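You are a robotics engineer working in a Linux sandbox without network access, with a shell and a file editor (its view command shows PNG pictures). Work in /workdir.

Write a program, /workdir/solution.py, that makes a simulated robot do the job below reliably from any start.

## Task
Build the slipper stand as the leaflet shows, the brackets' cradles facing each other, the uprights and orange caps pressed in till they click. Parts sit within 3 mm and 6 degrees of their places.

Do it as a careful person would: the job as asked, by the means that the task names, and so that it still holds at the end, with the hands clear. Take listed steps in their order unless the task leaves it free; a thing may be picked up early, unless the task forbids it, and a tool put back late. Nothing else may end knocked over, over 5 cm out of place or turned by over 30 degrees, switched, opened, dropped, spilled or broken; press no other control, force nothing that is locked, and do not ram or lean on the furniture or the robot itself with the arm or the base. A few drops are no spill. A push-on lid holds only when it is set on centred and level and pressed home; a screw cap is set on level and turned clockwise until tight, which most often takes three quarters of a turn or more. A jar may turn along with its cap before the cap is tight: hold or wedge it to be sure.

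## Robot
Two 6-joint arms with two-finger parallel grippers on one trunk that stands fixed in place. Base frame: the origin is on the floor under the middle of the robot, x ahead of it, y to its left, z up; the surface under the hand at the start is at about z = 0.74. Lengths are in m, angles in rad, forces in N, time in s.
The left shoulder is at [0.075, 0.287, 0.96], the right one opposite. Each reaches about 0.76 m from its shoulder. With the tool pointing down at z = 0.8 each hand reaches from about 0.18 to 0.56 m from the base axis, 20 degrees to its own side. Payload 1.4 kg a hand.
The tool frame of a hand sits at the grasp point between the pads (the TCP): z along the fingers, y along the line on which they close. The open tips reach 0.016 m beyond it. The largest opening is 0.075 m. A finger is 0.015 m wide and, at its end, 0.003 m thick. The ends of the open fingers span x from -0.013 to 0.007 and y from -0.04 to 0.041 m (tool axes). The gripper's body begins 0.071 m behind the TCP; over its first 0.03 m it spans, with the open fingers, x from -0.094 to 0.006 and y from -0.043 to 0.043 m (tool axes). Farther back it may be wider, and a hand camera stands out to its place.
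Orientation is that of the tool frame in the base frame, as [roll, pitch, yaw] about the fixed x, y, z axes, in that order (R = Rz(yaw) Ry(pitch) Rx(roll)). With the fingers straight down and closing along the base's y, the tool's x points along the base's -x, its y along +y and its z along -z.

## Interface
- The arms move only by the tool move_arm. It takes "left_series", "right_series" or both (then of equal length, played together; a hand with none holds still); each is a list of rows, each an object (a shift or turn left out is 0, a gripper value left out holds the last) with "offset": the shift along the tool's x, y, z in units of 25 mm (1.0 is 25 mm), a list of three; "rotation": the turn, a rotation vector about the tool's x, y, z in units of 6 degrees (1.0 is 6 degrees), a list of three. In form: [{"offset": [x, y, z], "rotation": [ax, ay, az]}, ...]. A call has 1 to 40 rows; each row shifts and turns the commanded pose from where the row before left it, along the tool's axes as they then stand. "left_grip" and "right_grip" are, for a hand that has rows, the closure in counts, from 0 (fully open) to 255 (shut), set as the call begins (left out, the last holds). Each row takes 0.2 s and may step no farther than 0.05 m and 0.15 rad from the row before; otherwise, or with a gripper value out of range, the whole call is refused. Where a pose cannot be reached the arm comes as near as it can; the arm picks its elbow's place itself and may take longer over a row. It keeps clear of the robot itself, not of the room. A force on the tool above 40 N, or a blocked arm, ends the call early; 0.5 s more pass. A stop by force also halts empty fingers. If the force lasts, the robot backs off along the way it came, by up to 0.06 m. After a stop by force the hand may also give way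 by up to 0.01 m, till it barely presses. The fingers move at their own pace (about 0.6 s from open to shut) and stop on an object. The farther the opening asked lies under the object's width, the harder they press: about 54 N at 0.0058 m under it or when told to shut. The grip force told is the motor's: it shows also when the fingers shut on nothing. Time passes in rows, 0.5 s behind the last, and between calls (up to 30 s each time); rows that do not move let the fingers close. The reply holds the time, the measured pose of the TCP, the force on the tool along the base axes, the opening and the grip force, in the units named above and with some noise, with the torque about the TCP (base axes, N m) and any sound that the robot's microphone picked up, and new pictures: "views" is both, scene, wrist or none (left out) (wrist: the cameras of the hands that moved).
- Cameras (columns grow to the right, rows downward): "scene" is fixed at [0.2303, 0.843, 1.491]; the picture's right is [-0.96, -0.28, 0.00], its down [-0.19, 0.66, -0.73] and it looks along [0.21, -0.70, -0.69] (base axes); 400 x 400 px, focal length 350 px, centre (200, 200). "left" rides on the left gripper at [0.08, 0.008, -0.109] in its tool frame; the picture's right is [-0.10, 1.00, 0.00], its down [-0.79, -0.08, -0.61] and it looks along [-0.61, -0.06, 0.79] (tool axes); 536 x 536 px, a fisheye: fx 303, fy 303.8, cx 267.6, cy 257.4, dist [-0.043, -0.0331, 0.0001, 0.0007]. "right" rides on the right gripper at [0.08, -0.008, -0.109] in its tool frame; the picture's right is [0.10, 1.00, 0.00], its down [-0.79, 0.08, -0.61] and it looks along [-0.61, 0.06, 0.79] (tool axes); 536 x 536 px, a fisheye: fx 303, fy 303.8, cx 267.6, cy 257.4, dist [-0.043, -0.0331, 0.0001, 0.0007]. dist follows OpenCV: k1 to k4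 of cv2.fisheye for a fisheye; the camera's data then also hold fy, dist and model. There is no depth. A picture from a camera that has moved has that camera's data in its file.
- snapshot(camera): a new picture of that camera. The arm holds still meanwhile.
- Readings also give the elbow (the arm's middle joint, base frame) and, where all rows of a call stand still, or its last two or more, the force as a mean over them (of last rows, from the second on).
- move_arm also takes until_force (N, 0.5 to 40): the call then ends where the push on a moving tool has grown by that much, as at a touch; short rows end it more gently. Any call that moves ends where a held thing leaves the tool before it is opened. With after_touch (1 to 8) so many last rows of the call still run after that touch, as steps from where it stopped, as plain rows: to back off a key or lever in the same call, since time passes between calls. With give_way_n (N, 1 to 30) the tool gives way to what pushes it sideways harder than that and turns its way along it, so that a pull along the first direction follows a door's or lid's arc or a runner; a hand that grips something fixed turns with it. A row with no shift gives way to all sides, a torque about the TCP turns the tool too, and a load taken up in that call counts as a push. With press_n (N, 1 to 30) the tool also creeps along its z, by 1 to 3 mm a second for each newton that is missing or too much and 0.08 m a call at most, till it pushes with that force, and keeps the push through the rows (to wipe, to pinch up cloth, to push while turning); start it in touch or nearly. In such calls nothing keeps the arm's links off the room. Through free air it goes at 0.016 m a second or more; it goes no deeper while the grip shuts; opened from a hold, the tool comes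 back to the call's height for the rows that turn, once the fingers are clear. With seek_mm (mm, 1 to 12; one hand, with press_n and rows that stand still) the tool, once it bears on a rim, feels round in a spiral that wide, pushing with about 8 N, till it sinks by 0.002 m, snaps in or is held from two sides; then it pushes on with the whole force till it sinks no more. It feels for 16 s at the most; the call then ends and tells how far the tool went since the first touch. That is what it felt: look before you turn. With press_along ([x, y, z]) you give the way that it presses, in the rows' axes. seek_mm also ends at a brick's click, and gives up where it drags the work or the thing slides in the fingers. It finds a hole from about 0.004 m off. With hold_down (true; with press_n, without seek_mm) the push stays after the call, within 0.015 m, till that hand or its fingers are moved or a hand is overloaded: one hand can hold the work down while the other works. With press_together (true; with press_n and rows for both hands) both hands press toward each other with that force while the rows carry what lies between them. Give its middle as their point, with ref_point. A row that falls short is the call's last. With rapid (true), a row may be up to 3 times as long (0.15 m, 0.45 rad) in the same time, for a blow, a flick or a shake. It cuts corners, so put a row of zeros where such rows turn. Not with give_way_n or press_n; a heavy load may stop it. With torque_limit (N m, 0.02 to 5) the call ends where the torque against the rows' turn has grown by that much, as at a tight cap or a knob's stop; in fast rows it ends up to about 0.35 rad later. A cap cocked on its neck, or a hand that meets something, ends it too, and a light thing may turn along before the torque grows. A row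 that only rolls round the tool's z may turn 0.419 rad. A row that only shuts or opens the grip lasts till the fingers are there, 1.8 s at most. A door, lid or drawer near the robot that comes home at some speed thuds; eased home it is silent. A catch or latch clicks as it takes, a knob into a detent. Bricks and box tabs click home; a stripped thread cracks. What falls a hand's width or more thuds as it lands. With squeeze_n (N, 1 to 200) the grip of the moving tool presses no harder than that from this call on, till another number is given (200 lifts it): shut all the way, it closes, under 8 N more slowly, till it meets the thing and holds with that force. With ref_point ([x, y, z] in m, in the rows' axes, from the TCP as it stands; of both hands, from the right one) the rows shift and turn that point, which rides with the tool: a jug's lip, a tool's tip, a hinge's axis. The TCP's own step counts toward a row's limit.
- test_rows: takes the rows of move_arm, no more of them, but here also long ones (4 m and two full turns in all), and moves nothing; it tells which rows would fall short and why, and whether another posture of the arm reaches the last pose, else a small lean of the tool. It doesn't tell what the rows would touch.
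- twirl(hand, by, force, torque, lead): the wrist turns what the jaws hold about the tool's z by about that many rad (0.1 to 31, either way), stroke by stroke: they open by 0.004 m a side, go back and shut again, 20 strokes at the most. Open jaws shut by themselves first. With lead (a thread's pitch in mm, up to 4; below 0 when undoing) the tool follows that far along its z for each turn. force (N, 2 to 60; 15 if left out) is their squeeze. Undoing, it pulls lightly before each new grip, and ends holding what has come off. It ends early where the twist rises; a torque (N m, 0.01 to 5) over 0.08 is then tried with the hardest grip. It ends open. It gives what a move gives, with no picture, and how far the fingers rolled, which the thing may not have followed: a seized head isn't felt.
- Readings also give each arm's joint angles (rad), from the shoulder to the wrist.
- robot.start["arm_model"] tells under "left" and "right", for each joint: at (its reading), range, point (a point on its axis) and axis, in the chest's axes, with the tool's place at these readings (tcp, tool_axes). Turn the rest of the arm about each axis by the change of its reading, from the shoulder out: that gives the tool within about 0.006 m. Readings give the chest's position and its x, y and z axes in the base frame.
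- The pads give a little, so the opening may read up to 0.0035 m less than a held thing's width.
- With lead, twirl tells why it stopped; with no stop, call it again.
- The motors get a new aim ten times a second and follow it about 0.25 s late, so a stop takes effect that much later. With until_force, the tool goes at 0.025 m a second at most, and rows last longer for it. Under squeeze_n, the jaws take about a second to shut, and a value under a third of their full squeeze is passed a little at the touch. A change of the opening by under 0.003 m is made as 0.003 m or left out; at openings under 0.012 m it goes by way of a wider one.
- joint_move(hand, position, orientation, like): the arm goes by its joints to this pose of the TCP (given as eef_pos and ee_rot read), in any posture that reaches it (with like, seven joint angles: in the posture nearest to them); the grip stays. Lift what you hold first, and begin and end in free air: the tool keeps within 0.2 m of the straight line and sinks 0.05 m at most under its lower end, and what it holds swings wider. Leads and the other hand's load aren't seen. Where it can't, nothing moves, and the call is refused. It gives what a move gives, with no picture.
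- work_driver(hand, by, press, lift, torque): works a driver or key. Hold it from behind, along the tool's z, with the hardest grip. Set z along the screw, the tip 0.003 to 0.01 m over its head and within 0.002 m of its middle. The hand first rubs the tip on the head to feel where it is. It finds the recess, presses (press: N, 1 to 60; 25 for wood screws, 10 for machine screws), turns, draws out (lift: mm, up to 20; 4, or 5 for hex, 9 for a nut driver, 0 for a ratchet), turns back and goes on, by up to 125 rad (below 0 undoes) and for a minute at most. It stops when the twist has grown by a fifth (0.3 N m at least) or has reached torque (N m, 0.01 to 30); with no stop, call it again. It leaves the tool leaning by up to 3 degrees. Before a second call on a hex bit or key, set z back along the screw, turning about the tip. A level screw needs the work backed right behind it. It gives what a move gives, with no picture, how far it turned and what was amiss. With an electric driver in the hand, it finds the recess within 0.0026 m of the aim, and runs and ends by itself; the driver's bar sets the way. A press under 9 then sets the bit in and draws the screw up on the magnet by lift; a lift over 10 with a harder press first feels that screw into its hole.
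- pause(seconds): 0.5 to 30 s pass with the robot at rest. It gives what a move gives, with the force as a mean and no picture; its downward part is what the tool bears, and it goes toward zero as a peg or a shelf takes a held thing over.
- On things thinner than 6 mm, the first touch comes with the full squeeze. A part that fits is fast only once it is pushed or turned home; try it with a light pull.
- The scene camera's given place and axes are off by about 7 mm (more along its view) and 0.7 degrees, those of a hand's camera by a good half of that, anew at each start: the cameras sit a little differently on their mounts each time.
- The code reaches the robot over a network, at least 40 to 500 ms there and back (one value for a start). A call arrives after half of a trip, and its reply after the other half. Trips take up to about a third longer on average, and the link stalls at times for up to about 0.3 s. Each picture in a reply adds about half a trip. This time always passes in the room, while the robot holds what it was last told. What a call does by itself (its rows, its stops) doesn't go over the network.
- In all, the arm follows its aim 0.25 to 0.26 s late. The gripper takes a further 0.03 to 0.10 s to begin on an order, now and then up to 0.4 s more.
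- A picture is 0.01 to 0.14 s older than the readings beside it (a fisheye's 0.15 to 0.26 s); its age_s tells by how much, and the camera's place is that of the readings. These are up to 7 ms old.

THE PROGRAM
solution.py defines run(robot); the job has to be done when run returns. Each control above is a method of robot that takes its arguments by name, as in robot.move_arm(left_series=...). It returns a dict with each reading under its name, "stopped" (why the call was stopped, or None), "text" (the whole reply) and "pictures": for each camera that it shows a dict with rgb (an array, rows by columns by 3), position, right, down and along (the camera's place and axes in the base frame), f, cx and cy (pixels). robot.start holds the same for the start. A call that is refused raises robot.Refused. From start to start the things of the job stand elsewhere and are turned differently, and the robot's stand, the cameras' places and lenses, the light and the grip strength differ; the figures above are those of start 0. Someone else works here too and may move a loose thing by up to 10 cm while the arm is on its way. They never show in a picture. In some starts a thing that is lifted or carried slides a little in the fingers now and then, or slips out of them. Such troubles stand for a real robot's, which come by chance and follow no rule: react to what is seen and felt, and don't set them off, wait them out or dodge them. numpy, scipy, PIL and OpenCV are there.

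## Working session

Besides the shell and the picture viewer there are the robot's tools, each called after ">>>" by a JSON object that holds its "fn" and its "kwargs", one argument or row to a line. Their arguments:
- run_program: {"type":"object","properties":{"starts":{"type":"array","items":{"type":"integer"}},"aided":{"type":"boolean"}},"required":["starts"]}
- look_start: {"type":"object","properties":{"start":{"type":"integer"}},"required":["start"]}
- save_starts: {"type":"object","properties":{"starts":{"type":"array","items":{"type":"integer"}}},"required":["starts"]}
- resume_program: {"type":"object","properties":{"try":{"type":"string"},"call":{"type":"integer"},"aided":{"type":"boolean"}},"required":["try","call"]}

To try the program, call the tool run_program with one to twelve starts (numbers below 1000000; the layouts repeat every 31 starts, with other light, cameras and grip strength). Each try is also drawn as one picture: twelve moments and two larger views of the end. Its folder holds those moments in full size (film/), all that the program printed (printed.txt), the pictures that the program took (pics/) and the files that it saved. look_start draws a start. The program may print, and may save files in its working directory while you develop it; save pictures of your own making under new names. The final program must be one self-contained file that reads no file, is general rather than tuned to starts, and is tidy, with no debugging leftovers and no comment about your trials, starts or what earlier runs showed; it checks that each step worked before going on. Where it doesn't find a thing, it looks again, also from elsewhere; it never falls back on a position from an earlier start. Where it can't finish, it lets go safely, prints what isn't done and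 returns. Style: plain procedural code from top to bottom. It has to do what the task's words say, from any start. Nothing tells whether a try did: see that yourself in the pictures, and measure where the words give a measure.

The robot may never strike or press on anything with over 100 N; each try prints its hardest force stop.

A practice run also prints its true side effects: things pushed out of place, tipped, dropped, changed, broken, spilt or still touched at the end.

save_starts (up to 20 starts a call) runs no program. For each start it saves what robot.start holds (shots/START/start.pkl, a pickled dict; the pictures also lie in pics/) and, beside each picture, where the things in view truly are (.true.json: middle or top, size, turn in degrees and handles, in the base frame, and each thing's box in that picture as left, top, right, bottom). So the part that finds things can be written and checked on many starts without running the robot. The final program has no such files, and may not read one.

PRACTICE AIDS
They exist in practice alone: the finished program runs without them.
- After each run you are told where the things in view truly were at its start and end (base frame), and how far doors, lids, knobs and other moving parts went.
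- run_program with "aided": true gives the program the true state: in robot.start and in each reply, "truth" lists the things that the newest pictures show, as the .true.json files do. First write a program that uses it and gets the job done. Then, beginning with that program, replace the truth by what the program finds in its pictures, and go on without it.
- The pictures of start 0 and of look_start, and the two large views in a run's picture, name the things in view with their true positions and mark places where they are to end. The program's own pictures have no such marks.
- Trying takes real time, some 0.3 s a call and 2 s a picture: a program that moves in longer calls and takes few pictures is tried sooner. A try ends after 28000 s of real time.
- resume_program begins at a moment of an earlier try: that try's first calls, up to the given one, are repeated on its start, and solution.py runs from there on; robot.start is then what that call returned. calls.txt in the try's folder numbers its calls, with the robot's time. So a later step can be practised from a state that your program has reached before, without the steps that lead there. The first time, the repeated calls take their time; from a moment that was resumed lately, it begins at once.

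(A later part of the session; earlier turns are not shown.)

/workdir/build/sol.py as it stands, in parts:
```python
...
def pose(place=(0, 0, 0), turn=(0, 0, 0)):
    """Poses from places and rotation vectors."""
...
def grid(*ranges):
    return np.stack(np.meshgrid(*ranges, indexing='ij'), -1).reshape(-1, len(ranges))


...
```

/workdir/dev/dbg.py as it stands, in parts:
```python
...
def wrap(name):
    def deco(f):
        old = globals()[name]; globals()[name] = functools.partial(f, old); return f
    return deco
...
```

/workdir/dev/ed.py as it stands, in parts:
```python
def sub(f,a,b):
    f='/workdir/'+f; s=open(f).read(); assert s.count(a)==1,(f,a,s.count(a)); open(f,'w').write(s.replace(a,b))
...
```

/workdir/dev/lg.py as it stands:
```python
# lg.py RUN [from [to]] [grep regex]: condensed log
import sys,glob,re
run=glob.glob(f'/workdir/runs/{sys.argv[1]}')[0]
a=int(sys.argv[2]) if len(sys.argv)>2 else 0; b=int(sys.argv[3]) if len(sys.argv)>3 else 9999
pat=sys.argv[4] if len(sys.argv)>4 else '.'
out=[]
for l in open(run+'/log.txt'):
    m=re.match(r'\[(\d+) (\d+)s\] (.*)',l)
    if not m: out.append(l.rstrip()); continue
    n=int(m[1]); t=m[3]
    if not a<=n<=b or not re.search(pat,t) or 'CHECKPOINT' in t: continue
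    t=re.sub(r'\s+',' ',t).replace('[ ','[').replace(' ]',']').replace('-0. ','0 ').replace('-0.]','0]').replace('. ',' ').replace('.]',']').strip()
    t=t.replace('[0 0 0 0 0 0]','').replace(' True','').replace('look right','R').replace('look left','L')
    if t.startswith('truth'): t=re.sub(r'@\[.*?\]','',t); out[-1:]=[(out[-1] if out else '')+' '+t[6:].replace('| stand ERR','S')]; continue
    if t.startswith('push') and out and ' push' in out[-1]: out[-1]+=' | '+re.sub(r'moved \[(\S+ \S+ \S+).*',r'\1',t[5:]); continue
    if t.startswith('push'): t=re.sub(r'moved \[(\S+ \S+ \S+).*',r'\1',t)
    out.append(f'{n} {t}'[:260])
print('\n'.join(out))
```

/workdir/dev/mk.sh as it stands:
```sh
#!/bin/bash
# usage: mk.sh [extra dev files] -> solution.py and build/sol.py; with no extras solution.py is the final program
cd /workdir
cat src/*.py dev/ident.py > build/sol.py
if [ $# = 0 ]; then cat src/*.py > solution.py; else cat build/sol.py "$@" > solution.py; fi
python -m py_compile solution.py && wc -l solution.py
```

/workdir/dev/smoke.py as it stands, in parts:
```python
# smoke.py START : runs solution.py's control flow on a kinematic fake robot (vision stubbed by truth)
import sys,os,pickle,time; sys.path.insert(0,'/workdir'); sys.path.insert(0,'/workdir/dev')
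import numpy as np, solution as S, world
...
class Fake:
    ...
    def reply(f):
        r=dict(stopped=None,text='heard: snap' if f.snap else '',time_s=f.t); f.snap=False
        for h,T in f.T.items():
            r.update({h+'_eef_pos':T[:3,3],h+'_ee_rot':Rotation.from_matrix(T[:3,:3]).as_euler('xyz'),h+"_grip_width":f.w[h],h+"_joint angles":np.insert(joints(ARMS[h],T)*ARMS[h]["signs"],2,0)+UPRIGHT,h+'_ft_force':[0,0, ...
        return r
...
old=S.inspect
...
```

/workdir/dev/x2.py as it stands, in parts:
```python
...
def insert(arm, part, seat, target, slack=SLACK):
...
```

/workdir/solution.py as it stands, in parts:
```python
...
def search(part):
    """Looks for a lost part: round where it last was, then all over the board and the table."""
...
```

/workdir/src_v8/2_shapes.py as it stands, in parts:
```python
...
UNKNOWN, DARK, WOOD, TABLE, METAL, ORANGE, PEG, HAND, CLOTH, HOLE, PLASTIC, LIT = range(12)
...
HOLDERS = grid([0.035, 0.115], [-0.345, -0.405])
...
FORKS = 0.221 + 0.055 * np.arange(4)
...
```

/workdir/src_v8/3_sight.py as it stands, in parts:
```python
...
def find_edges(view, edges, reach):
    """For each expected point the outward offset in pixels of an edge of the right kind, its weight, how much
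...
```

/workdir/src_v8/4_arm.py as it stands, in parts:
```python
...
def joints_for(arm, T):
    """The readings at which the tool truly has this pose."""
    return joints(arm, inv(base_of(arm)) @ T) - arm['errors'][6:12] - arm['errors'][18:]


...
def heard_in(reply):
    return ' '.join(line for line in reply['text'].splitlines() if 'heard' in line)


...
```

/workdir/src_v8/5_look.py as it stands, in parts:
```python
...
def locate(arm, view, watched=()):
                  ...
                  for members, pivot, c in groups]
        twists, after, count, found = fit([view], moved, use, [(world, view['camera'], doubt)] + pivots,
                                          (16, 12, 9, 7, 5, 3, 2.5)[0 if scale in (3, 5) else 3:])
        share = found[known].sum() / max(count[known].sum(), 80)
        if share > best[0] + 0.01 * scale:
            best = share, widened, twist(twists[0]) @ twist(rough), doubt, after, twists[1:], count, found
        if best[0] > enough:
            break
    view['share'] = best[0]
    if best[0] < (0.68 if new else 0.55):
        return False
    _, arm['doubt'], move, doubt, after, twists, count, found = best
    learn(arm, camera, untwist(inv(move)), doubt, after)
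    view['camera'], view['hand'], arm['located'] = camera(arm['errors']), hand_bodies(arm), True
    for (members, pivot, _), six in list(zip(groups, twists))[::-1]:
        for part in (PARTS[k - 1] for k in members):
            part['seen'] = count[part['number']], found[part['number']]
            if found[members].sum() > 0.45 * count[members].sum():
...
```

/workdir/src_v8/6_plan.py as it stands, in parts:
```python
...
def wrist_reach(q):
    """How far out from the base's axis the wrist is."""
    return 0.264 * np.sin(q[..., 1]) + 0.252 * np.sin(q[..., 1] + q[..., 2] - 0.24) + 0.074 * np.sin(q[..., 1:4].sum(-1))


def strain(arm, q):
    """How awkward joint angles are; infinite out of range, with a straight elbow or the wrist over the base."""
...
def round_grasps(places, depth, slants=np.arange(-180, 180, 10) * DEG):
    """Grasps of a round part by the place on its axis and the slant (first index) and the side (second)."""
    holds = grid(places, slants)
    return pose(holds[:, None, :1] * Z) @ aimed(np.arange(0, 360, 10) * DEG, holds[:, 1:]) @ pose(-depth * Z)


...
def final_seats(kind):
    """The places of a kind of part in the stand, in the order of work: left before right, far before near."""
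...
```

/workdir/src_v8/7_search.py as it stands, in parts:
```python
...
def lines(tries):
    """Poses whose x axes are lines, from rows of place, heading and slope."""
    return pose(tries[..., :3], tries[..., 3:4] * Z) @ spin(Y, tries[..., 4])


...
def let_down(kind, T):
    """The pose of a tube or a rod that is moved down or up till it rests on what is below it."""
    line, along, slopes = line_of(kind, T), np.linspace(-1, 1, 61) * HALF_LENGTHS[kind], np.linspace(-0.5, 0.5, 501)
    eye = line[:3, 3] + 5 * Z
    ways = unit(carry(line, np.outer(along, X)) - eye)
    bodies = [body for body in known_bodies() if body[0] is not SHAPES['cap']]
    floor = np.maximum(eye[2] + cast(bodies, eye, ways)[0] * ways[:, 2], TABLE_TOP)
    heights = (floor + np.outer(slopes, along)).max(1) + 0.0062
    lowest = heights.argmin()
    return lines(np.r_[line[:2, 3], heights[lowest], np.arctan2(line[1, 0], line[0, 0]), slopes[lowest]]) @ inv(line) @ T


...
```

```bash
cd /workdir && python dev/lg.py 021_start3 232 262 | cut -c1-170 | grep -v "settle\|RESYNC"; echo; python dev/lg.py 021_start24 125 182 'PLAN|INSPECT|LOST|PICK|PUT|MOVED' | cut -c1-210;  echo; python dev/lg.py 021_start10 39 202 'PLAN|INSPECT|LOST|PICK_|PUT F' | cut -c1-210 | tail -12
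```

```text
232 push 0 0.1 0.3 0.3
235 R 0.83 jump [-0.1 -0.7 0] stand [0 0.1 0] | bracket11 186/211 [0.1 0.5 1.2 0 0.2 -0.1] bracket11 ERR[0.5 -0.1 1.2] y89.0 t0 S[0.1 -0.1 0]
235 MOVED bracket11 fresh
235 PLAN bracket10 left cost 19.5 grasp [-53 -2 18 0 150 0] to [31 150 156 0 0 -1] final cpu 0
236 travel right 9s miss [-1.3 4.1 1.1] q [13 25 100 39 -27 -50] w 0.0303
237 R 0.80 jump [-0.5 0.9 0.1] stand [0.1 -0.1 0]
238 travel right 9s miss [-1.4 4.1 -0.5] q [5 51 65 60 -22 109] w 0.0303
239 R 0.82 jump [-0.4 -0.5 -1.4] stand [0 0 0]
239 INSPECT bracket10 [([36, -215, 0, 0, 0, 10, 0, 10, 0], 201.0)] ERR[0.6 0.5 0.4]@[35 -216 20] y-90.0 t0
239 PLAN bracket10 left cost 20.4 grasp [-28 -2 18 0 150 0] to [31 150 156 0 0 -1] final cpu 0
241 travel left False 12s miss [181.4 -511.9 -251.7] q [25 -18 100 70 0 -1] w 0.0309
241 PICK False w 0.0309
241 MOVED bracket10
241 PLAN bracket10 left cost 25.3 grasp [-28 -2 18 0 150 0] to [31 150 156 0 0 -1] final cpu 3
242 travel right 11s miss [0.9 -1 1.3] q [17 36 80 53 -19 -50] w 0.0303
243 R 0.78 jump [0.3 0.4 0.1] stand [-0.1 0 0]
244 travel right 9s miss [-0.7 -0.4 -1.6] q [7 53 61 65 -23 100] w 0.0303
245 R 0.85 jump [0.2 -0.3 -1.1] stand [0 0 0]
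245 INSPECT bracket10 [([36, -215, 0, 0, 0, 10, 0, 10, 0], 219.7)] ERR[0.5 0.5 0.3]@[35 -216 20] y-90.0 t0
245 PLAN bracket10 left cost 24.5 grasp [-28 -2 18 0 150 0] to [31 150 156 0 0 -1] final cpu 3
247 travel left False 15s miss [181.3 -511.9 -251.8] q [25 -18 100 70 0 -1] w 0.0309
247 PICK False w 0.0309
247 MOVED bracket10
247 PLAN bracket10 right cost 26.1 grasp [21 -13 39 -110 110 30] to [-116 -23 0 0 0 -79] cpu 3
248 travel right 11s miss [2.7 0.8 1] q [8 32 93 56 -13 100] w 0.0303
249 R 0.74 jump [0.4 -0.3 0.1] stand [0 0 0]
250 travel right 5s miss [0.9 -1.2 -2.4] q [0 57 60 58 -33 104] w 0.0303
251 R 0.84 jump [-0.4 0.2 -1.4] stand [0 -0.1 0]
251 INSPECT bracket10 [([35, -215, 0, 0, 0, 10, 0, 10, 0], 197.9), ([35, -220, 1, 0, 1, 10, 0, -10, 1], 20.2)] ERR[0.5 0.3 0.7]@[35 -216 20] y-90.0 t0
251 PLAN bracket10 right cost 26.1 grasp [21 -13 39 -110 110 30] to [-116 -23 0 0 0 -79] cpu 3
252 travel right 13s miss [5 1.2 9.5] q [13 54 61 61 -32 -72] w 0.0384
253 R 0.84 jump [0.1 0.1 0.1] stand [-0.1 -0.1 0] | bracket10 346/388 [0 0 -0.1 0 -0.1 0] bracket10 ERR[0.4 0.2 0.5] y-90.0 t0 S[0 -0.4 0]
255 R 0.84 jump [-0.1 0.4 -0.2] stand [-0.1 -0.1 0] | bracket10 331/383 [-0.2 0 0 0 0 0] bracket10 ERR[0.2 0.3 0.6] y-90.0 t0 S[-0.1 -0.5 0]

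125 PICK_OUT 3 cpu 9 tube5 [118, -404, 61, 0, 0, 10, 0, 10, 0];
125 PLAN tube4 right cost 12.4 grasp [-2 0 17 -12 140 4] to [125 -148 101 0 0 20] final cpu 0
138 PICK w 0.012
154 PUT
158 MOVED tube4 clicked fresh
158 PLAN tube5 right cost 11.7 grasp [-1 0 33 0 160 0] to [-65 -148 101 0 0 30] final cpu 0
163 LOST tube5
163 PICK_OUT 2 cpu 3 tube5 None;
163 INSPECT tube5 [([115, -405, 75, -10, 0, 0, 0, 10, 0], 0)]
168 PICK_OUT 2 cpu 1 tube5 None;
170 PICK_OUT 3 cpu 1 tube5 None;
173 PICK_OUT 3 cpu 1 tube5 None;
176 PICK_OUT 3 cpu 1 tube5 None;
178 PICK_OUT 3 cpu 4 tube5 [99, -394, 77, 0, 0, 10, -2, 10, 0];
178 PLAN tube5 right cost 11.6 grasp [-1 0 33 14 159 -2] to [-66 -147 101 0 0 40] final cpu 0

50 PICK_OUT 3 cpu 10 tube2 [-79, -444, 6, 10, 0, 0, 0, 10, 1];
50 PLAN tube3 left cost 15.6 grasp [-1 2 2 56 120 -26] to [125 150 101 0 0 50] final cpu 1
91 PLAN tube5 right cost 16.0 grasp [-2 0 2 -11 130 5] to [-65 150 101 0 0 50] final cpu 1
155 PLAN tube4 right cost 12.2 grasp [-2 0 17 -12 140 4] to [122 -149 101 0 0 19] final cpu 1
188 PLAN tube2 right cost 19.1 grasp [-10 -6 -23 -31 117 18] to [-75 -143 101 0 0 28] final cpu 1
193 LOST tube2
193 PICK_OUT 2 cpu 7 tube2 None;
193 INSPECT tube2 [([115, -405, 75, -10, 0, 0, 0, 10, 0], 0)]
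198 PICK_OUT 2 cpu 5 tube2 [92, -326, 6, -8, -6, 0, 6, -8, 0];
198 PLAN tube2 right cost 18.8 grasp [-11 0 24 163 0 76] to [-75 -143 101 0 0 128] final cpu 1
202 INSPECT tube2 [([96, -324, 7, 8, 6, 0, -6, 8, -1], 65.4), ([96, -324, 7, -8, -6, 0, 6, -8, 0], 41.0)] ERR[0.4 -0.7 0.6]@[95 -323 6] y-55.0 t90
202 PLAN tube2 right cost 32.0 grasp [-11 0 -34 0 70 0] to [-132 -110 6 -68 70 68] cpu 17
```

```bash
cd /workdir && cat src/4_arm.py; dev/mk.sh; awk 'length>120 {print FILENAME":"FNR": "length}' src/*.py | tr '\n' ' '; python -m pyflakes solution.py 2>&1 | head
```

```text
# ---------------------------------------------------------------- arms

JOINTS = [0, 1, 3, 4, 5, 6]
AXES = np.array([Z, Y, Y, Y, X, Z])
UPRIGHT = np.array([0, 0, 0, 0, 0, np.pi / 2, 0])
FRICTION = np.array([9, 26, 19, 23, 18, 13]) / 1000
PLAY = np.array([3.1, 0.5, 0, 0.3, 1.3, 0.7]) / 1000
JERK = np.array([1.5, 2, 2.7, 3, 1.8, 1.8]) / 1000
SUBSETS = grid(*[(0, 1)] * 6)
STIFFNESS = np.array([80, 80, 80, 10, 10, 10])
BACKLASH = np.array([2, 3, 3, 4, 4, 4]) / 1000
FIRST_DOUBT = np.diag(np.r_[0.018, 0.018, 0.008, 0.01, 0.01, 0.025, 0.015, 0.012, 0.012, 0.045, 0.025, 0.04,
                            0.0025, 0.0025, 0.005, [0.006] * 3, BACKLASH] ** 2)
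FULL_OPENING = 0.075


def read_pose(reply, hand):
    return pose(reply[hand + '_eef_pos'], Rotation.from_euler('xyz', reply[hand + '_ee_rot']).as_rotvec())


def new_arm(robot, hand):
    """An arm's state. Its joint angles count from the posture in which it points straight up.

    errors holds how the truth differs from the readings: the base's pose, the joints' zeros, the
    camera's mount and the joints' backlash of the moment."""
    start, model = robot.start, robot.start['arm_model'][hand]
    chest = np.eye(4)
    chest[:3] = np.c_[np.transpose(start['chest axes']), start['chest position']]
    T, points, signs = chest, [], []
    for j, axis in zip(JOINTS, AXES):
        point, way = np.array(model['point'][j]), unit(np.array(model['axis'][j]))
        points.append(carry(T, [point])[0])
        signs.append(np.sign(T[:3, :3] @ way @ axis))
        T = T @ pose(point) @ spin(way, UPRIGHT[j] - model['at'][j]) @ pose(-point)
    points[0][2] = points[1][2]
    points[4] = points[5] = np.array([points[3][0], points[3][1], points[4][2]])
    links = np.diff(np.vstack([[0, 0, 0], *points, carry(T, [model['tcp']])]), axis=0)
    links[1:, 1] = 0
    tool = read_pose(start, hand)
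    arm = dict(robot=robot, hand=hand, links=links, signs=signs, board=np.eye(4), command=tool, held=None, parked=False,
               limits=np.sort((np.array(model['range']) - UPRIGHT[:, None])[JOINTS] * np.c_[signs], axis=1),
               mount=inv(tool) @ new_view(start['pictures'][hand])['camera'], errors=np.zeros(24),
               doubt=FIRST_DOUBT, located=False, lag=np.array([-FRICTION, FRICTION]), sense=np.zeros(6), grip=0,
               mount_checks=0, heard='', failures=[], in_step=True)
    arm['q'] = arm['aim'] = joints(arm, tool)
    take_reply(arm, start)
    return arm


def frames(arm, q):
    """The frames of the six joints and the tool as the readings have them, in the base frame."""
    out = [np.eye(4)]
    for j, axis in enumerate(AXES):
        out.append(out[-1] @ pose(arm['links'][j], q[..., j, None] * axis))
    return out[1:] + [out[-1] @ pose(arm['links'][6])]


def joints(arm, T):
    """The inverse of frames."""
    links = arm['links']
    wrist = T[..., :3, 3] - T[..., :3, :3] @ links[6] - links[0]
    swing = np.arctan2(wrist[..., 1], wrist[..., 0])
    R = spin(Z, -swing) @ T
    pitch = np.arctan2(R[..., 0, 2], R[..., 2, 2]) % (2 * np.pi)
    out = norm(wrist[..., :2], axis=-1) - links[1, 0] - links[4, 2] * np.sin(pitch)
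    up = wrist[..., 2] - links[4, 2] * np.cos(pitch)
    a, b = norm(links[2]), norm(links[3])
    bend = np.arccos(np.clip((out ** 2 + up ** 2 - a * a - b * b) / (2 * a * b), -1, 1))
    shoulder = np.arctan2(out, up) - np.arctan2(b * np.sin(bend), a + b * np.cos(bend))
    elbow = bend - np.arctan2(links[3, 0], links[3, 2])
    return np.stack([swing, shoulder, elbow, pitch - shoulder - elbow, -np.arcsin(np.clip(R[..., 1, 2], -1, 1)),
                     np.arctan2(R[..., 1, 0], R[..., 1, 1])], -1)


def base_of(arm, errors=None):
    """The base frame's true pose on the board."""
    return twist((arm['errors'] if errors is None else errors)[..., :6]) @ inv(arm['board'])


def true_frames(arm, q, errors=None):
    errors = arm['errors'] if errors is None else errors
    return [base_of(arm, errors) @ T for T in frames(arm, q + errors[..., 6:12] + errors[..., 18:])]


def tool_of(arm, q=None):
    return true_frames(arm, arm['q'] if q is None else q)[6]


def joints_for(arm, T):
    """The readings at which the tool truly has this pose."""
    return joints(arm, inv(base_of(arm)) @ T) - arm['errors'][6:12] - arm['errors'][18:]


def camera_of(arm, q, errors=None):
    errors = arm['errors'] if errors is None else errors
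    return true_frames(arm, q, errors)[6] @ arm['mount'] @ twist(errors[..., 12:18])


def jacobian(arm, q, point):
    F = np.array(true_frames(arm, q)[:6])
    axes = np.einsum('jab,jb->ja', F[:, :3, :3], AXES)
    return np.c_[np.cross(axes, point - F[:, :3, 3]), axes].T


def learn(arm, measure, shift, before, after):
    """Takes a measured twist of a pose that depends on the arm's errors into these errors."""
    now = measure(arm['errors'])
    J = untwist(inv(now) @ measure(arm['errors'] + 1e-5 * np.eye(24))).T / 1e-5
    gain = arm['doubt'] @ J.T @ inv(before)
    for _ in range(3):
        arm['errors'] = arm['errors'] + gain @ untwist(inv(measure(arm['errors'])) @ now @ twist(shift))
    arm['doubt'] = arm['doubt'] - gain @ (before - after) @ gain.T


def doubt_of(arm, measure, doubt):
    J = untwist(inv(measure(arm['errors'])) @ measure(arm['errors'] + 1e-5 * np.eye(24))).T / 1e-5
    return J @ doubt @ J.T


def heard_in(reply):
    return ' '.join(line for line in reply['text'].splitlines() if 'heard' in line)


def read_joints(arm, reply):
    """The motors' angles that agree best with the pose and the joint angles in the reply."""
    told = (np.array(reply[arm['hand'] + '_joint angles']) - UPRIGHT)[JOINTS] * arm['signs']
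    q = joints(arm, read_pose(reply, arm['hand']))
    if np.abs(q - told).max() > 0.2:
        return told
    J = jacobian(arm, q, tool_of(arm, q)[:3, 3]) * np.c_[[3, 3, 3, 1, 1, 1]]
    return q + np.linalg.solve(J.T @ J + np.eye(6), told - q)


def take_reply(arm, reply):
    """Notes the readings. The links trail the motors a little, and what was known of the backlash fades on the way."""
    hand, arm['motors'] = arm['hand'], read_joints(arm, reply)
    lag = (arm['aim'] - arm['motors']) * (not reply['stopped'])
    q = arm['motors'] - PLAY * np.tanh(lag / 0.005) - 0.05 * np.clip(lag, -0.15, 0.15)
    kept = np.r_[np.ones(18), np.full(6, np.exp(-norm(q - arm['q']) / 0.4))]
    arm.update(q=q, errors=arm['errors'] * kept, width=reply[hand + '_grip_width'], stopped=reply['stopped'],
               doubt=arm['doubt'] * np.outer(kept, kept) + np.diag(np.pad(BACKLASH, (18, 0)) ** 2 * (1 - kept ** 2)),
               force=np.array(reply[hand + '_ft_force']), text=reply['text'], heard=arm['heard'] + heard_in(reply),
               angles=[float(angle) for angle in reply[hand + '_joint angles']])


def resync(arm):
    """Makes the commanded pose a known one again after a call that ended early or fell short.
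    Such a call resets the other arm's commanded pose as well."""
    for other in ARMS.values():
        other['in_step'] = other is arm
    T = frames(arm, arm['motors'])[6]
    arm.update(command=T, aim=arm['motors'])
    try:
        take_reply(arm, arm['robot'].joint_move(hand=arm['hand'], position=T[:3, 3].tolist(), like=arm['angles'],
                                                orientation=Rotation.from_matrix(T[:3, :3]).as_euler('xyz').tolist()))
    except arm['robot'].Refused:
        arm['parked'] = False


def send(arm, aims, opening=None):
    """Commands a series of joint angles, one or more rows each, and the fingers' opening."""
    if not arm['in_step']:
        resync(arm)
    hand, series = arm['hand'], [arm['aim']]
    for aim in aims:
        step = untwist(inv(frames(arm, series[-1])[6]) @ frames(arm, aim)[6])
        count = int(max(norm(step[:3]) / 0.045, norm(step[3:]) / 0.14)) + 1
        series += list(np.linspace(series[-1], aim, count + 1)[1:])
    if opening is not None:
        arm['grip'] = int(round(255 * (1 - np.clip(opening / FULL_OPENING, 0, 1))))
    for k in range(1, len(series), 40):
        poses = frames(arm, np.array(series[k:k + 40]))[6]
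        steps = untwist(inv(np.concatenate([[arm['command']], poses[:-1]])) @ poses)
        rows = [{'offset': (s[:3] / 0.025).tolist(), 'rotation': (s[3:] / (6 * DEG)).tolist()} for s in steps]
        try:
            reply = arm['robot'].move_arm(**{hand + '_series': rows, hand + '_grip': arm['grip']})
        except arm['robot'].Refused:
            return False
        arm.update(command=poses[-1], aim=series[k + len(poses) - 1], parked=False)
        take_reply(arm, reply)
        if arm['stopped'] or 'out of reach' in arm['text']:
            resync(arm)
            return False
    return True


def lag_of(arm, sense):
    """How far the command has to lead joints that move in this sense (-1 to 1)."""
    return arm['lag'].mean(0) + sense * (arm['lag'][1] - arm['lag'][0]) / 2


def follow(arm, path, opening=None):
    """Moves through joint angles, leading each joint by its friction, which it learns on the way."""
    aims, last, run = [], arm['q'], np.zeros(6)
    for q in path:
        arm['sense'] = np.clip(arm['sense'] + (q - last) / 0.003, -1, 1)
        run = np.where(run * (q - last) < 0, 0, run) + q - last
        aims.append(q + lag_of(arm, arm['sense']))
        last = q
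    if not send(arm, aims + aims[-1:], opening):
        return False
    lag = arm['aim'] - arm['q']
    if np.abs(lag).max() > 0.13:
        resync(arm)
        return False
    for j in np.flatnonzero((np.abs(run) > 0.02) & (np.abs(lag) < 2 * FRICTION + 0.01)):
        arm['lag'][int(run[j] > 0), j] += 0.5 * (lag[j] - arm['lag'][int(run[j] > 0), j])
    return True


def eased(corners, counts):
    """Rows along a broken line in joint space that start and end gently; counts are the legs' lengths in rows."""
    marks = np.r_[0, np.cumsum(counts) + 1e-6 * np.arange(1, len(counts) + 1)]
    t = np.linspace(0, 1, int(np.ceil(1.3 * marks[-1])) + 2)[1:]
    t = (t - 0.6 * np.sin(2 * np.pi * t) / (2 * np.pi)) * marks[-1]
    return np.array([np.interp(t, marks, column) for column in np.transpose(corners)]).T


def glide(arm, goal, pace=0.012, opening=None):
    """Moves the tool in a straight line, by about pace a row."""
    now = tool_of(arm)
    step = untwist(inv(now) @ goal)
    count = max(norm(step[:3]) / pace, norm(step[3:]) / (4 * pace))
    return follow(arm, joints_for(arm, now @ twist(eased([np.zeros(6), step], [count]))), opening)


def miss_of(arm, goal, point):
    """How far a point on the tool is from where it would be with the tool at the goal, and the turn that is missing."""
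    now = tool_of(arm)
    return np.r_[(carry(goal, [point]) - carry(now, [point]))[0], untwist(goal @ inv(now))[3:]]


def nudge(arm, miss, point, slack):
    """One small correction. Each joint that moves adds a jerk of its own, so only those that pay take part."""
    J = jacobian(arm, arm['q'], carry(tool_of(arm), [point])[0]) / slack[:, None]
    some = J * SUBSETS[:, None]
    steps = np.linalg.solve(np.swapaxes(some, 1, 2) @ some + 40 ** 2 * np.eye(6), (miss / slack @ some)[..., None])[..., 0]
    jerks = (JERK * np.where(steps * arm['sense'] < 0, 1.3, 1) * SUBSETS + 0.15 * np.abs(steps)) * norm(J, axis=0)
    step = steps[(((steps @ J.T - miss / slack) ** 2 + 0.5 * jerks ** 2).sum(1)[1:]).argmin() + 1]
    sense, lag = np.sign(step), arm['aim'] - arm['q']
    lead = np.where(sense * lag > 0.75 * sense * lag_of(arm, sense), lag, 0.85 * lag_of(arm, sense))
    arm['sense'] = np.where(sense == 0, arm['sense'], sense)
    return send(arm, [np.where(sense == 0, arm['aim'], arm['q'] + step + lead)])


def is_pressing(arm):
    """Whether a joint trails its command by more than friction explains."""
    return np.abs(arm['aim'] - arm['q']).max() > 0.085


def settle(arm, goal, point, slack, tries=6):
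    """Corrects the tool's pose by the readings till it is within the slack (place of the point, turn)."""
    for _ in range(tries):
        miss = miss_of(arm, goal, point)
        if (np.abs(miss) < slack).all() or is_pressing(arm):
            break
        nudge(arm, miss, point, slack)


1848 solution.py
src/2_shapes.py:59: 126 src/3_sight.py:72: 124 src/3_sight.py:114: 128 src/3_sight.py:180: 122 src/4_arm.py:237: 123 src/5_look.py:109: 121 src/5_look.py:200: 123 src/6_plan.py:84: 121 src/6_plan.py:118: 125 src/6_plan.py:169: 121 src/6_plan.py:224: 121 src/7_search.py:112: 121 src/7_search.py:145: 125 src/7_search.py:175: 122 
python3.13: No module named pyflakes
```

```bash
cd /workdir && for l in $(awk 'length>120 {print FILENAME":"FNR}' src/*.py); do f=${l%:*}; n=${l#*:}; echo "$l"; sed -n "${n}p" $f; done; python - <<'E'
import ast,re,collections
s=open('/workdir/solution.py').read(); t=ast.parse(s)
names=collections.Counter(n.id for n in ast.walk(t) if isinstance(n,ast.Name) and isinstance(n.ctx,ast.Load))
for n in t.body:
    if isinstance(n,ast.FunctionDef):
        if not names[n.name]: print('unused fn',n.name)
        st={x.id for x in ast.walk(n) if isinstance(x,ast.Name) and isinstance(x.ctx,ast.Store)}|{a.arg for a in n.args.args}
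        ld={x.id for x in ast.walk(n) if isinstance(x,ast.Name) and isinstance(x.ctx,ast.Load)}
        if st-ld-{'_'}: print('unused var',n.name,st-ld-{'_'})
    elif isinstance(n,ast.Assign):
        for x in ast.walk(n.targets[0]):
            if isinstance(x,ast.Name) and not names[x.id]: print('unused const',x.id)
for k in set(re.findall(r"\b(\w+)=",s)):
    if k in ('force','text','seen','stops','last','ghost','losses','presses','doubted','searches','angles','motors','share','level') and not re.search(r"\['%s'\]"%k,s): print('unused key',k)
print([k for k in ('force','share','stopped','located','mount_checks') if len(re.findall(r"\['%s'\]"%k,s))<2])
E
```

```text
src/2_shapes.py:59
    shape += [box((x - 0.004, x + 0.004), (y - 0.007, y + 0.007), (0, 0.01), PEG, False) for x, y in grid((-0.1, 0.1), FORKS)]
src/3_sight.py:72
    """Rows of place, outward direction, stuff and steepness, spaced by an angle along the outlines as the eye sees them."""
src/3_sight.py:114
                body=which[2, keep], inner=stuff[2, keep], outer=stuff[0, keep], steep=rows[keep, 7] > 0.7, crease=crease[keep])
src/3_sight.py:180
            rows.append((edges['points'], edges['slope'], edges['body'], edges['inner'], *find_edges(view, edges, reach)))
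src/4_arm.py:237
    steps = np.linalg.solve(np.swapaxes(some, 1, 2) @ some + 40 ** 2 * np.eye(6), (miss / slack @ some)[..., None])[..., 0]
src/5_look.py:109
    """Fits a part to the views from a pose. Returns a score, the new pose, and the outline points expected and found."""
src/5_look.py:200
        twists, _, count, found = fit([view], moved, numbers, [(numbers, rough @ start, doubt / 25)], (16, 12, 9, 7, 5, 3))
src/6_plan.py:84
    return 0.264 * np.sin(q[..., 1]) + 0.252 * np.sin(q[..., 1] + q[..., 2] - 0.24) + 0.074 * np.sin(q[..., 1:4].sum(-1))
src/6_plan.py:118
            free = gap.min() > min(0.003, gap[0] - 0.001) and wrist_reach(path).min() > min(0.06, wrist_reach(start) - 0.005)
src/6_plan.py:169
    return np.concatenate([round_grasps(places, depth)] + [round_grasps(places, d, [s]) for d, s in zip(depths, slants)])
src/6_plan.py:224
        cost[good] = (1.5 * (1 + tools[good][:, 2, 2]) ** 2 + 2 * np.exp(4 * tools[good][:, 2, :3] @ arm['mount'][:3, 2])
src/7_search.py:112
    return lines(np.r_[line[:2, 3], heights[lowest], np.arctan2(line[1, 0], line[0, 0]), slopes[lowest]]) @ inv(line) @ T
src/7_search.py:145
    results = [scored(T, doubt, (4, 3, 2.5)) if score > 0 else (0, T) for score, T, doubt in sorted(results, key=first)[-4:]]
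src/7_search.py:175
    places = [seat_pose(seat) for seat in final_seats(kind)] + [pose((x, y, 0.075)) for x, y in HOLDERS if kind == 'tube']
unused key force
['force', 'share']
```

```bash
cd /workdir && cat > /tmp/e.py <<'E'
import sys; sys.path.insert(0,'/workdir/dev')
from ed import *
sub('src/2_shapes.py',"(0, 0.01), PEG, False) for x, y in grid((-0.1, 0.1), FORKS)]","(0, 0.01), PEG, False)\n              for x, y in grid((-0.1, 0.1), FORKS)]")
f='src/3_sight.py'
sub(f,'"""Rows of place, outward direction, stuff and steepness, spaced by an angle along the outlines as the eye sees them."""','"""Rows of place, outward direction, stuff and steepness, spaced by an angle along the outlines the eye sees."""')
sub(f,"steep=rows[keep, 7] > 0.7, crease=crease[keep])","steep=rows[keep, 7] > 0.7,\n                crease=crease[keep])")
sub(f,"rows.append((edges['points'], edges['slope'], edges['body'], edges['inner'], *find_edges(view, edges, reach)))","rows.append((edges['points'], edges['slope'], edges['body'], edges['inner'],\n                         *find_edges(view, edges, reach)))")
f='src/4_arm.py'
sub(f,"    steps = np.linalg.solve(np.swapaxes(some, 1, 2) @ some + 40 ** 2 * np.eye(6), (miss / slack @ some)[..., None])[..., 0]\n",
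"    damped = np.swapaxes(some, 1, 2) @ some + 40 ** 2 * np.eye(6)\n    steps = np.linalg.solve(damped, (miss / slack @ some)[..., None])[..., 0]\n")
sub(f,"               force=np.array(reply[hand + '_ft_force']), text=reply['text'], heard=arm['heard'] + heard_in(reply),\n","               text=reply['text'], heard=arm['heard'] + heard_in(reply),\n")
f='src/5_look.py'
sub(f,'"""Fits a part to the views from a pose. Returns a score, the new pose, and the outline points expected and found."""','"""Fits a part to the views from a pose. Returns a score, the pose, and the outline points expected and found."""')
sub(f,"[(numbers, rough @ start, doubt / 25)], (16, 12, 9, 7, 5, 3))","[(numbers, rough @ start, doubt / 25)],\n                                      (16, 12, 9, 7, 5, 3))")
sub(f,"    view['share'] = best[0]\n","    view['share'] = best[0]\n")
f='src/6_plan.py'
sub(f,"    return 0.264 * np.sin(q[..., 1]) + 0.252 * np.sin(q[..., 1] + q[..., 2] - 0.24) + 0.074 * np.sin(q[..., 1:4].sum(-1))","    return np.sin(np.cumsum(q[..., 1:4], -1) - (0, 0.24, 0)) @ (0.264, 0.252, 0.074)")
sub(f,'''            free = gap.min() > min(0.003, gap[0] - 0.001) and wrist_reach(path).min() > min(0.06, wrist_reach(start) - 0.005)
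            if spare > best[0] and free:
''','''            reach = wrist_reach(path)
            if spare > best[0] and gap.min() > min(0.003, gap[0] - 0.001) and reach.min() > min(0.06, reach[0] - 0.005):
''')
sub(f,"    return np.concatenate([round_grasps(places, depth)] + [round_grasps(places, d, [s]) for d, s in zip(depths, slants)])","    low = [round_grasps(places, d, [s]) for d, s in zip(depths, slants)]\n    return np.concatenate([round_grasps(places, depth)] + low)")
sub(f,'''        cost[good] = (1.5 * (1 + tools[good][:, 2, 2]) ** 2 + 2 * np.exp(4 * tools[good][:, 2, :3] @ arm['mount'][:3, 2])
                      + strain(arm, joints_for(arm, tools[good])))''','''        up = tools[good][:, 2, :3]
        cost[good] = (1.5 * (1 + up[:, 2]) ** 2 + 2 * np.exp(4 * up @ arm['mount'][:3, 2])
                      + strain(arm, joints_for(arm, tools[good])))''')
f='src/7_search.py'
sub(f,'''    lowest = heights.argmin()
    return lines(np.r_[line[:2, 3], heights[lowest], np.arctan2(line[1, 0], line[0, 0]), slopes[lowest]]) @ inv(line) @ T''','''    rest = lines(np.r_[line[:2, 3], heights.min(), np.arctan2(line[1, 0], line[0, 0]), slopes[heights.argmin()]])
    return rest @ inv(line) @ T''')
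sub(f,"else (0, T) for score, T, doubt in sorted(results, key=first)[-4:]]","else (0, T)\n               for score, T, doubt in sorted(results, key=first)[-4:]]")
sub(f,"for seat in final_seats(kind)] + [pose((x, y, 0.075)) for x, y in HOLDERS if kind == 'tube']","for seat in final_seats(kind)]\n    places += [pose((x, y, 0.075)) for x, y in HOLDERS if kind == 'tube']")
E
python /tmp/e.py; grep -n "'share'\|'force'" src/*.py dev/dbg.py dev/log.py dev/ident.py dev/smoke.py | cut -c1-140; sed -n 1,60p dev/dbg.py | cut -c1-200
```

```text
src/5_look.py:163:    view['share'] = best[0]
dev/dbg.py:48:    say('look', arm['hand'], ok, '%.2f' % view['share'], 'jump', -mm(miss_of(arm, before, np.zeros(3)))[:3], 'stand', diff(was
dev/log.py:23:    say('  lower', ' '.join(DBG.pop('trace')[2]), 'end', mm(miss_of(arm, goal, tip)), 'F', arm['force']); return r
dev/log.py:31:    T = tool_of(arm); r = old(arm, force, point); say('  push', str(force) + '!' * (not r), 'moved', -mm(miss_of(arm, T, point
dev/log.py:81:    old(arm, seat); p = arm['held']; say('  laid', mm(miss_of(arm, seat_pose(seat) @ inv(p['hold']), carry(p['hold'], [TIPS['r
dev/smoke.py:39:    view['share']=1


# ================================================================ DEV ONLY
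import copy, pickle, time, functools, traceback
np.set_printoptions(precision=1, suppress=True, linewidth=220)
DBG = dict(n=0, t=0.0, looks=[], calls=[], checks={})
def six(T): return untwist(T) * np.r_[[1000] * 3, [1 / DEG] * 3]
def mm(v): return np.asarray(v) * np.r_[[1000] * 3, [1 / DEG] * 3][:len(v)]
LOG = []
def say(*a): LOG.append(' '.join(['[%d %.0fs]' % (DBG['n'], DBG['t'])] + [str(x) for x in a]))
def snapshot_state():
    robots = {h: a.pop('robot') for h, a in ARMS.items()}
    extra = {k: globals()[k] for k in ('SEATS', 'VIEWS', 'HOME') if k in globals() and k != 'VIEWS'}
    s = pickle.dumps((ARMS, PARTS, extra))
    for h, r in robots.items(): ARMS[h]['robot'] = r
    return s
def restore_state(s, robot):
    a, p, extra = pickle.loads(s)
    ARMS.clear(); ARMS.update(a); PARTS[:] = p
    for k, v in extra.items():
        g = globals()[k]; g.clear(); (g.update if isinstance(g, dict) else g.extend)(v)
    for arm in ARMS.values(): arm['robot'] = robot
def checkpoint(name):
    DBG['checks'][name] = (DBG['n'], snapshot_state()); say('CHECKPOINT', name)
class Proxy:
    def __init__(s, r): s.r = r; s.start = r.start; s.Refused = r.Refused
    def __getattr__(s, name):
        def call(**k):
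            rep = getattr(s.r, name)(**k); DBG['n'] += 1; DBG['t'] = rep.get('time_s', DBG['t'])
            DBG['calls'].append((DBG['n'], name, {a: b for a, b in rep.items() if a not in ('pictures',)},
                                 {h: (a['aim'].copy(), a['sense'].copy()) for h, a in ARMS.items()}))
            if 'truth' in rep: DBG['truth'] = rep['truth']
            tail = [l for l in rep['text'].split('\n') if l and not l.startswith(('left_', 'right_', 'time_s', 'chest', 'left joints', 'right joints', 'stops so far'))]
            if name != 'snapshot' and tail: say('TEXT', name, ' / '.join(tail)[:300])
            return rep
        return call
def wrap(name):
    def deco(f):
        old = globals()[name]; globals()[name] = functools.partial(f, old); return f
    return deco
@wrap('locate')
def _locate(old, arm, view, watched=()):
    DBG['looks'].append((DBG['n'], arm['hand'], snapshot_state(), [p['number'] for p in watched]))
    ps = [PARTS[0]] + [p for p in PARTS[1:] if p['pose'] is not None and (p['arm'] is arm or any(p is w for w in watched))]
    was = [(p['pose'] if p['arm'] is None else p['hold']).copy() for p in ps]
    before = tool_of(arm); ok = old(arm, view, watched)
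    def diff(a, b): return mm(np.r_[b[:3, 3] - a[:3, 3], untwist(b @ inv(a))[3:]])
    say('look', arm['hand'], ok, '%.2f' % view['share'], 'jump', -mm(miss_of(arm, before, np.zeros(3)))[:3], 'stand', diff(was[0], ps[0]['pose'])[[0, 1, 5]],
        *['| %s%d %d/%d %s' % (p['kind'], p['number'], p['seen'][1], p['seen'][0], diff(w, p['pose'] if p['arm'] is None else p['hold'])) for p, w in zip(ps[1:], was[1:])])
    return ok
def dump():
    pickle.dump(DBG, open('dbg.pkl', 'wb')); open('log.txt', 'w').write('\n'.join(LOG) + '\n')
def truth_of(name):
    b = DBG.get('board')
    return [(mm(np.array(t['centre']) - b), t['yaw'], t['tilt']) for t in DBG.get('truth', []) if name in t['name']]
```

```bash
cd /workdir && python - <<'E'
import sys; sys.path.insert(0,'/workdir/dev')
from ed import *
sub('src/5_look.py',"    view['share'] = best[0]\n","")
sub('dev/mk.sh',"cat src/*.py dev/ident.py > build/sol.py","cat src/*.py dev/ident.py | sed \"s/^    if best\\[0\\] < (0.68 if new/    view['share'] = best[0]\\n&/\" > build/sol.py")
open('dev/log.py','a').write('''@wrap('take_reply')
def _take_reply(old, arm, reply):
    old(arm, reply); arm['force'] = np.array(reply[arm['hand'] + '_ft_force'])
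''')
E
dev/mk.sh; awk 'length>120 {print FILENAME":"FNR": "length}' solution.py; dev/mk.sh dev/dbg.py dev/log.py dev/y1.py; grep -n "view\['share'\] =" solution.py; (timeout 500 python dev/smoke.py 2 > /tmp/s4.txt 2>&1 &); timeout 500 python dev/smoke.py 26 2>&1 | tail -2 | cut -c1-200; sleep 15; tail -2 /tmp/s4.txt | cut -c1-200; rm -rf src_v9; cp -r src src_v9
```

```text
1856 solution.py
2040 solution.py
829:    view['share'] = best[0]
The stand is built.
26 robot 987s cpu 36 done 14 plans 24
The stand is built.
2 robot 926s cpu 27 done 14 plans 21
```

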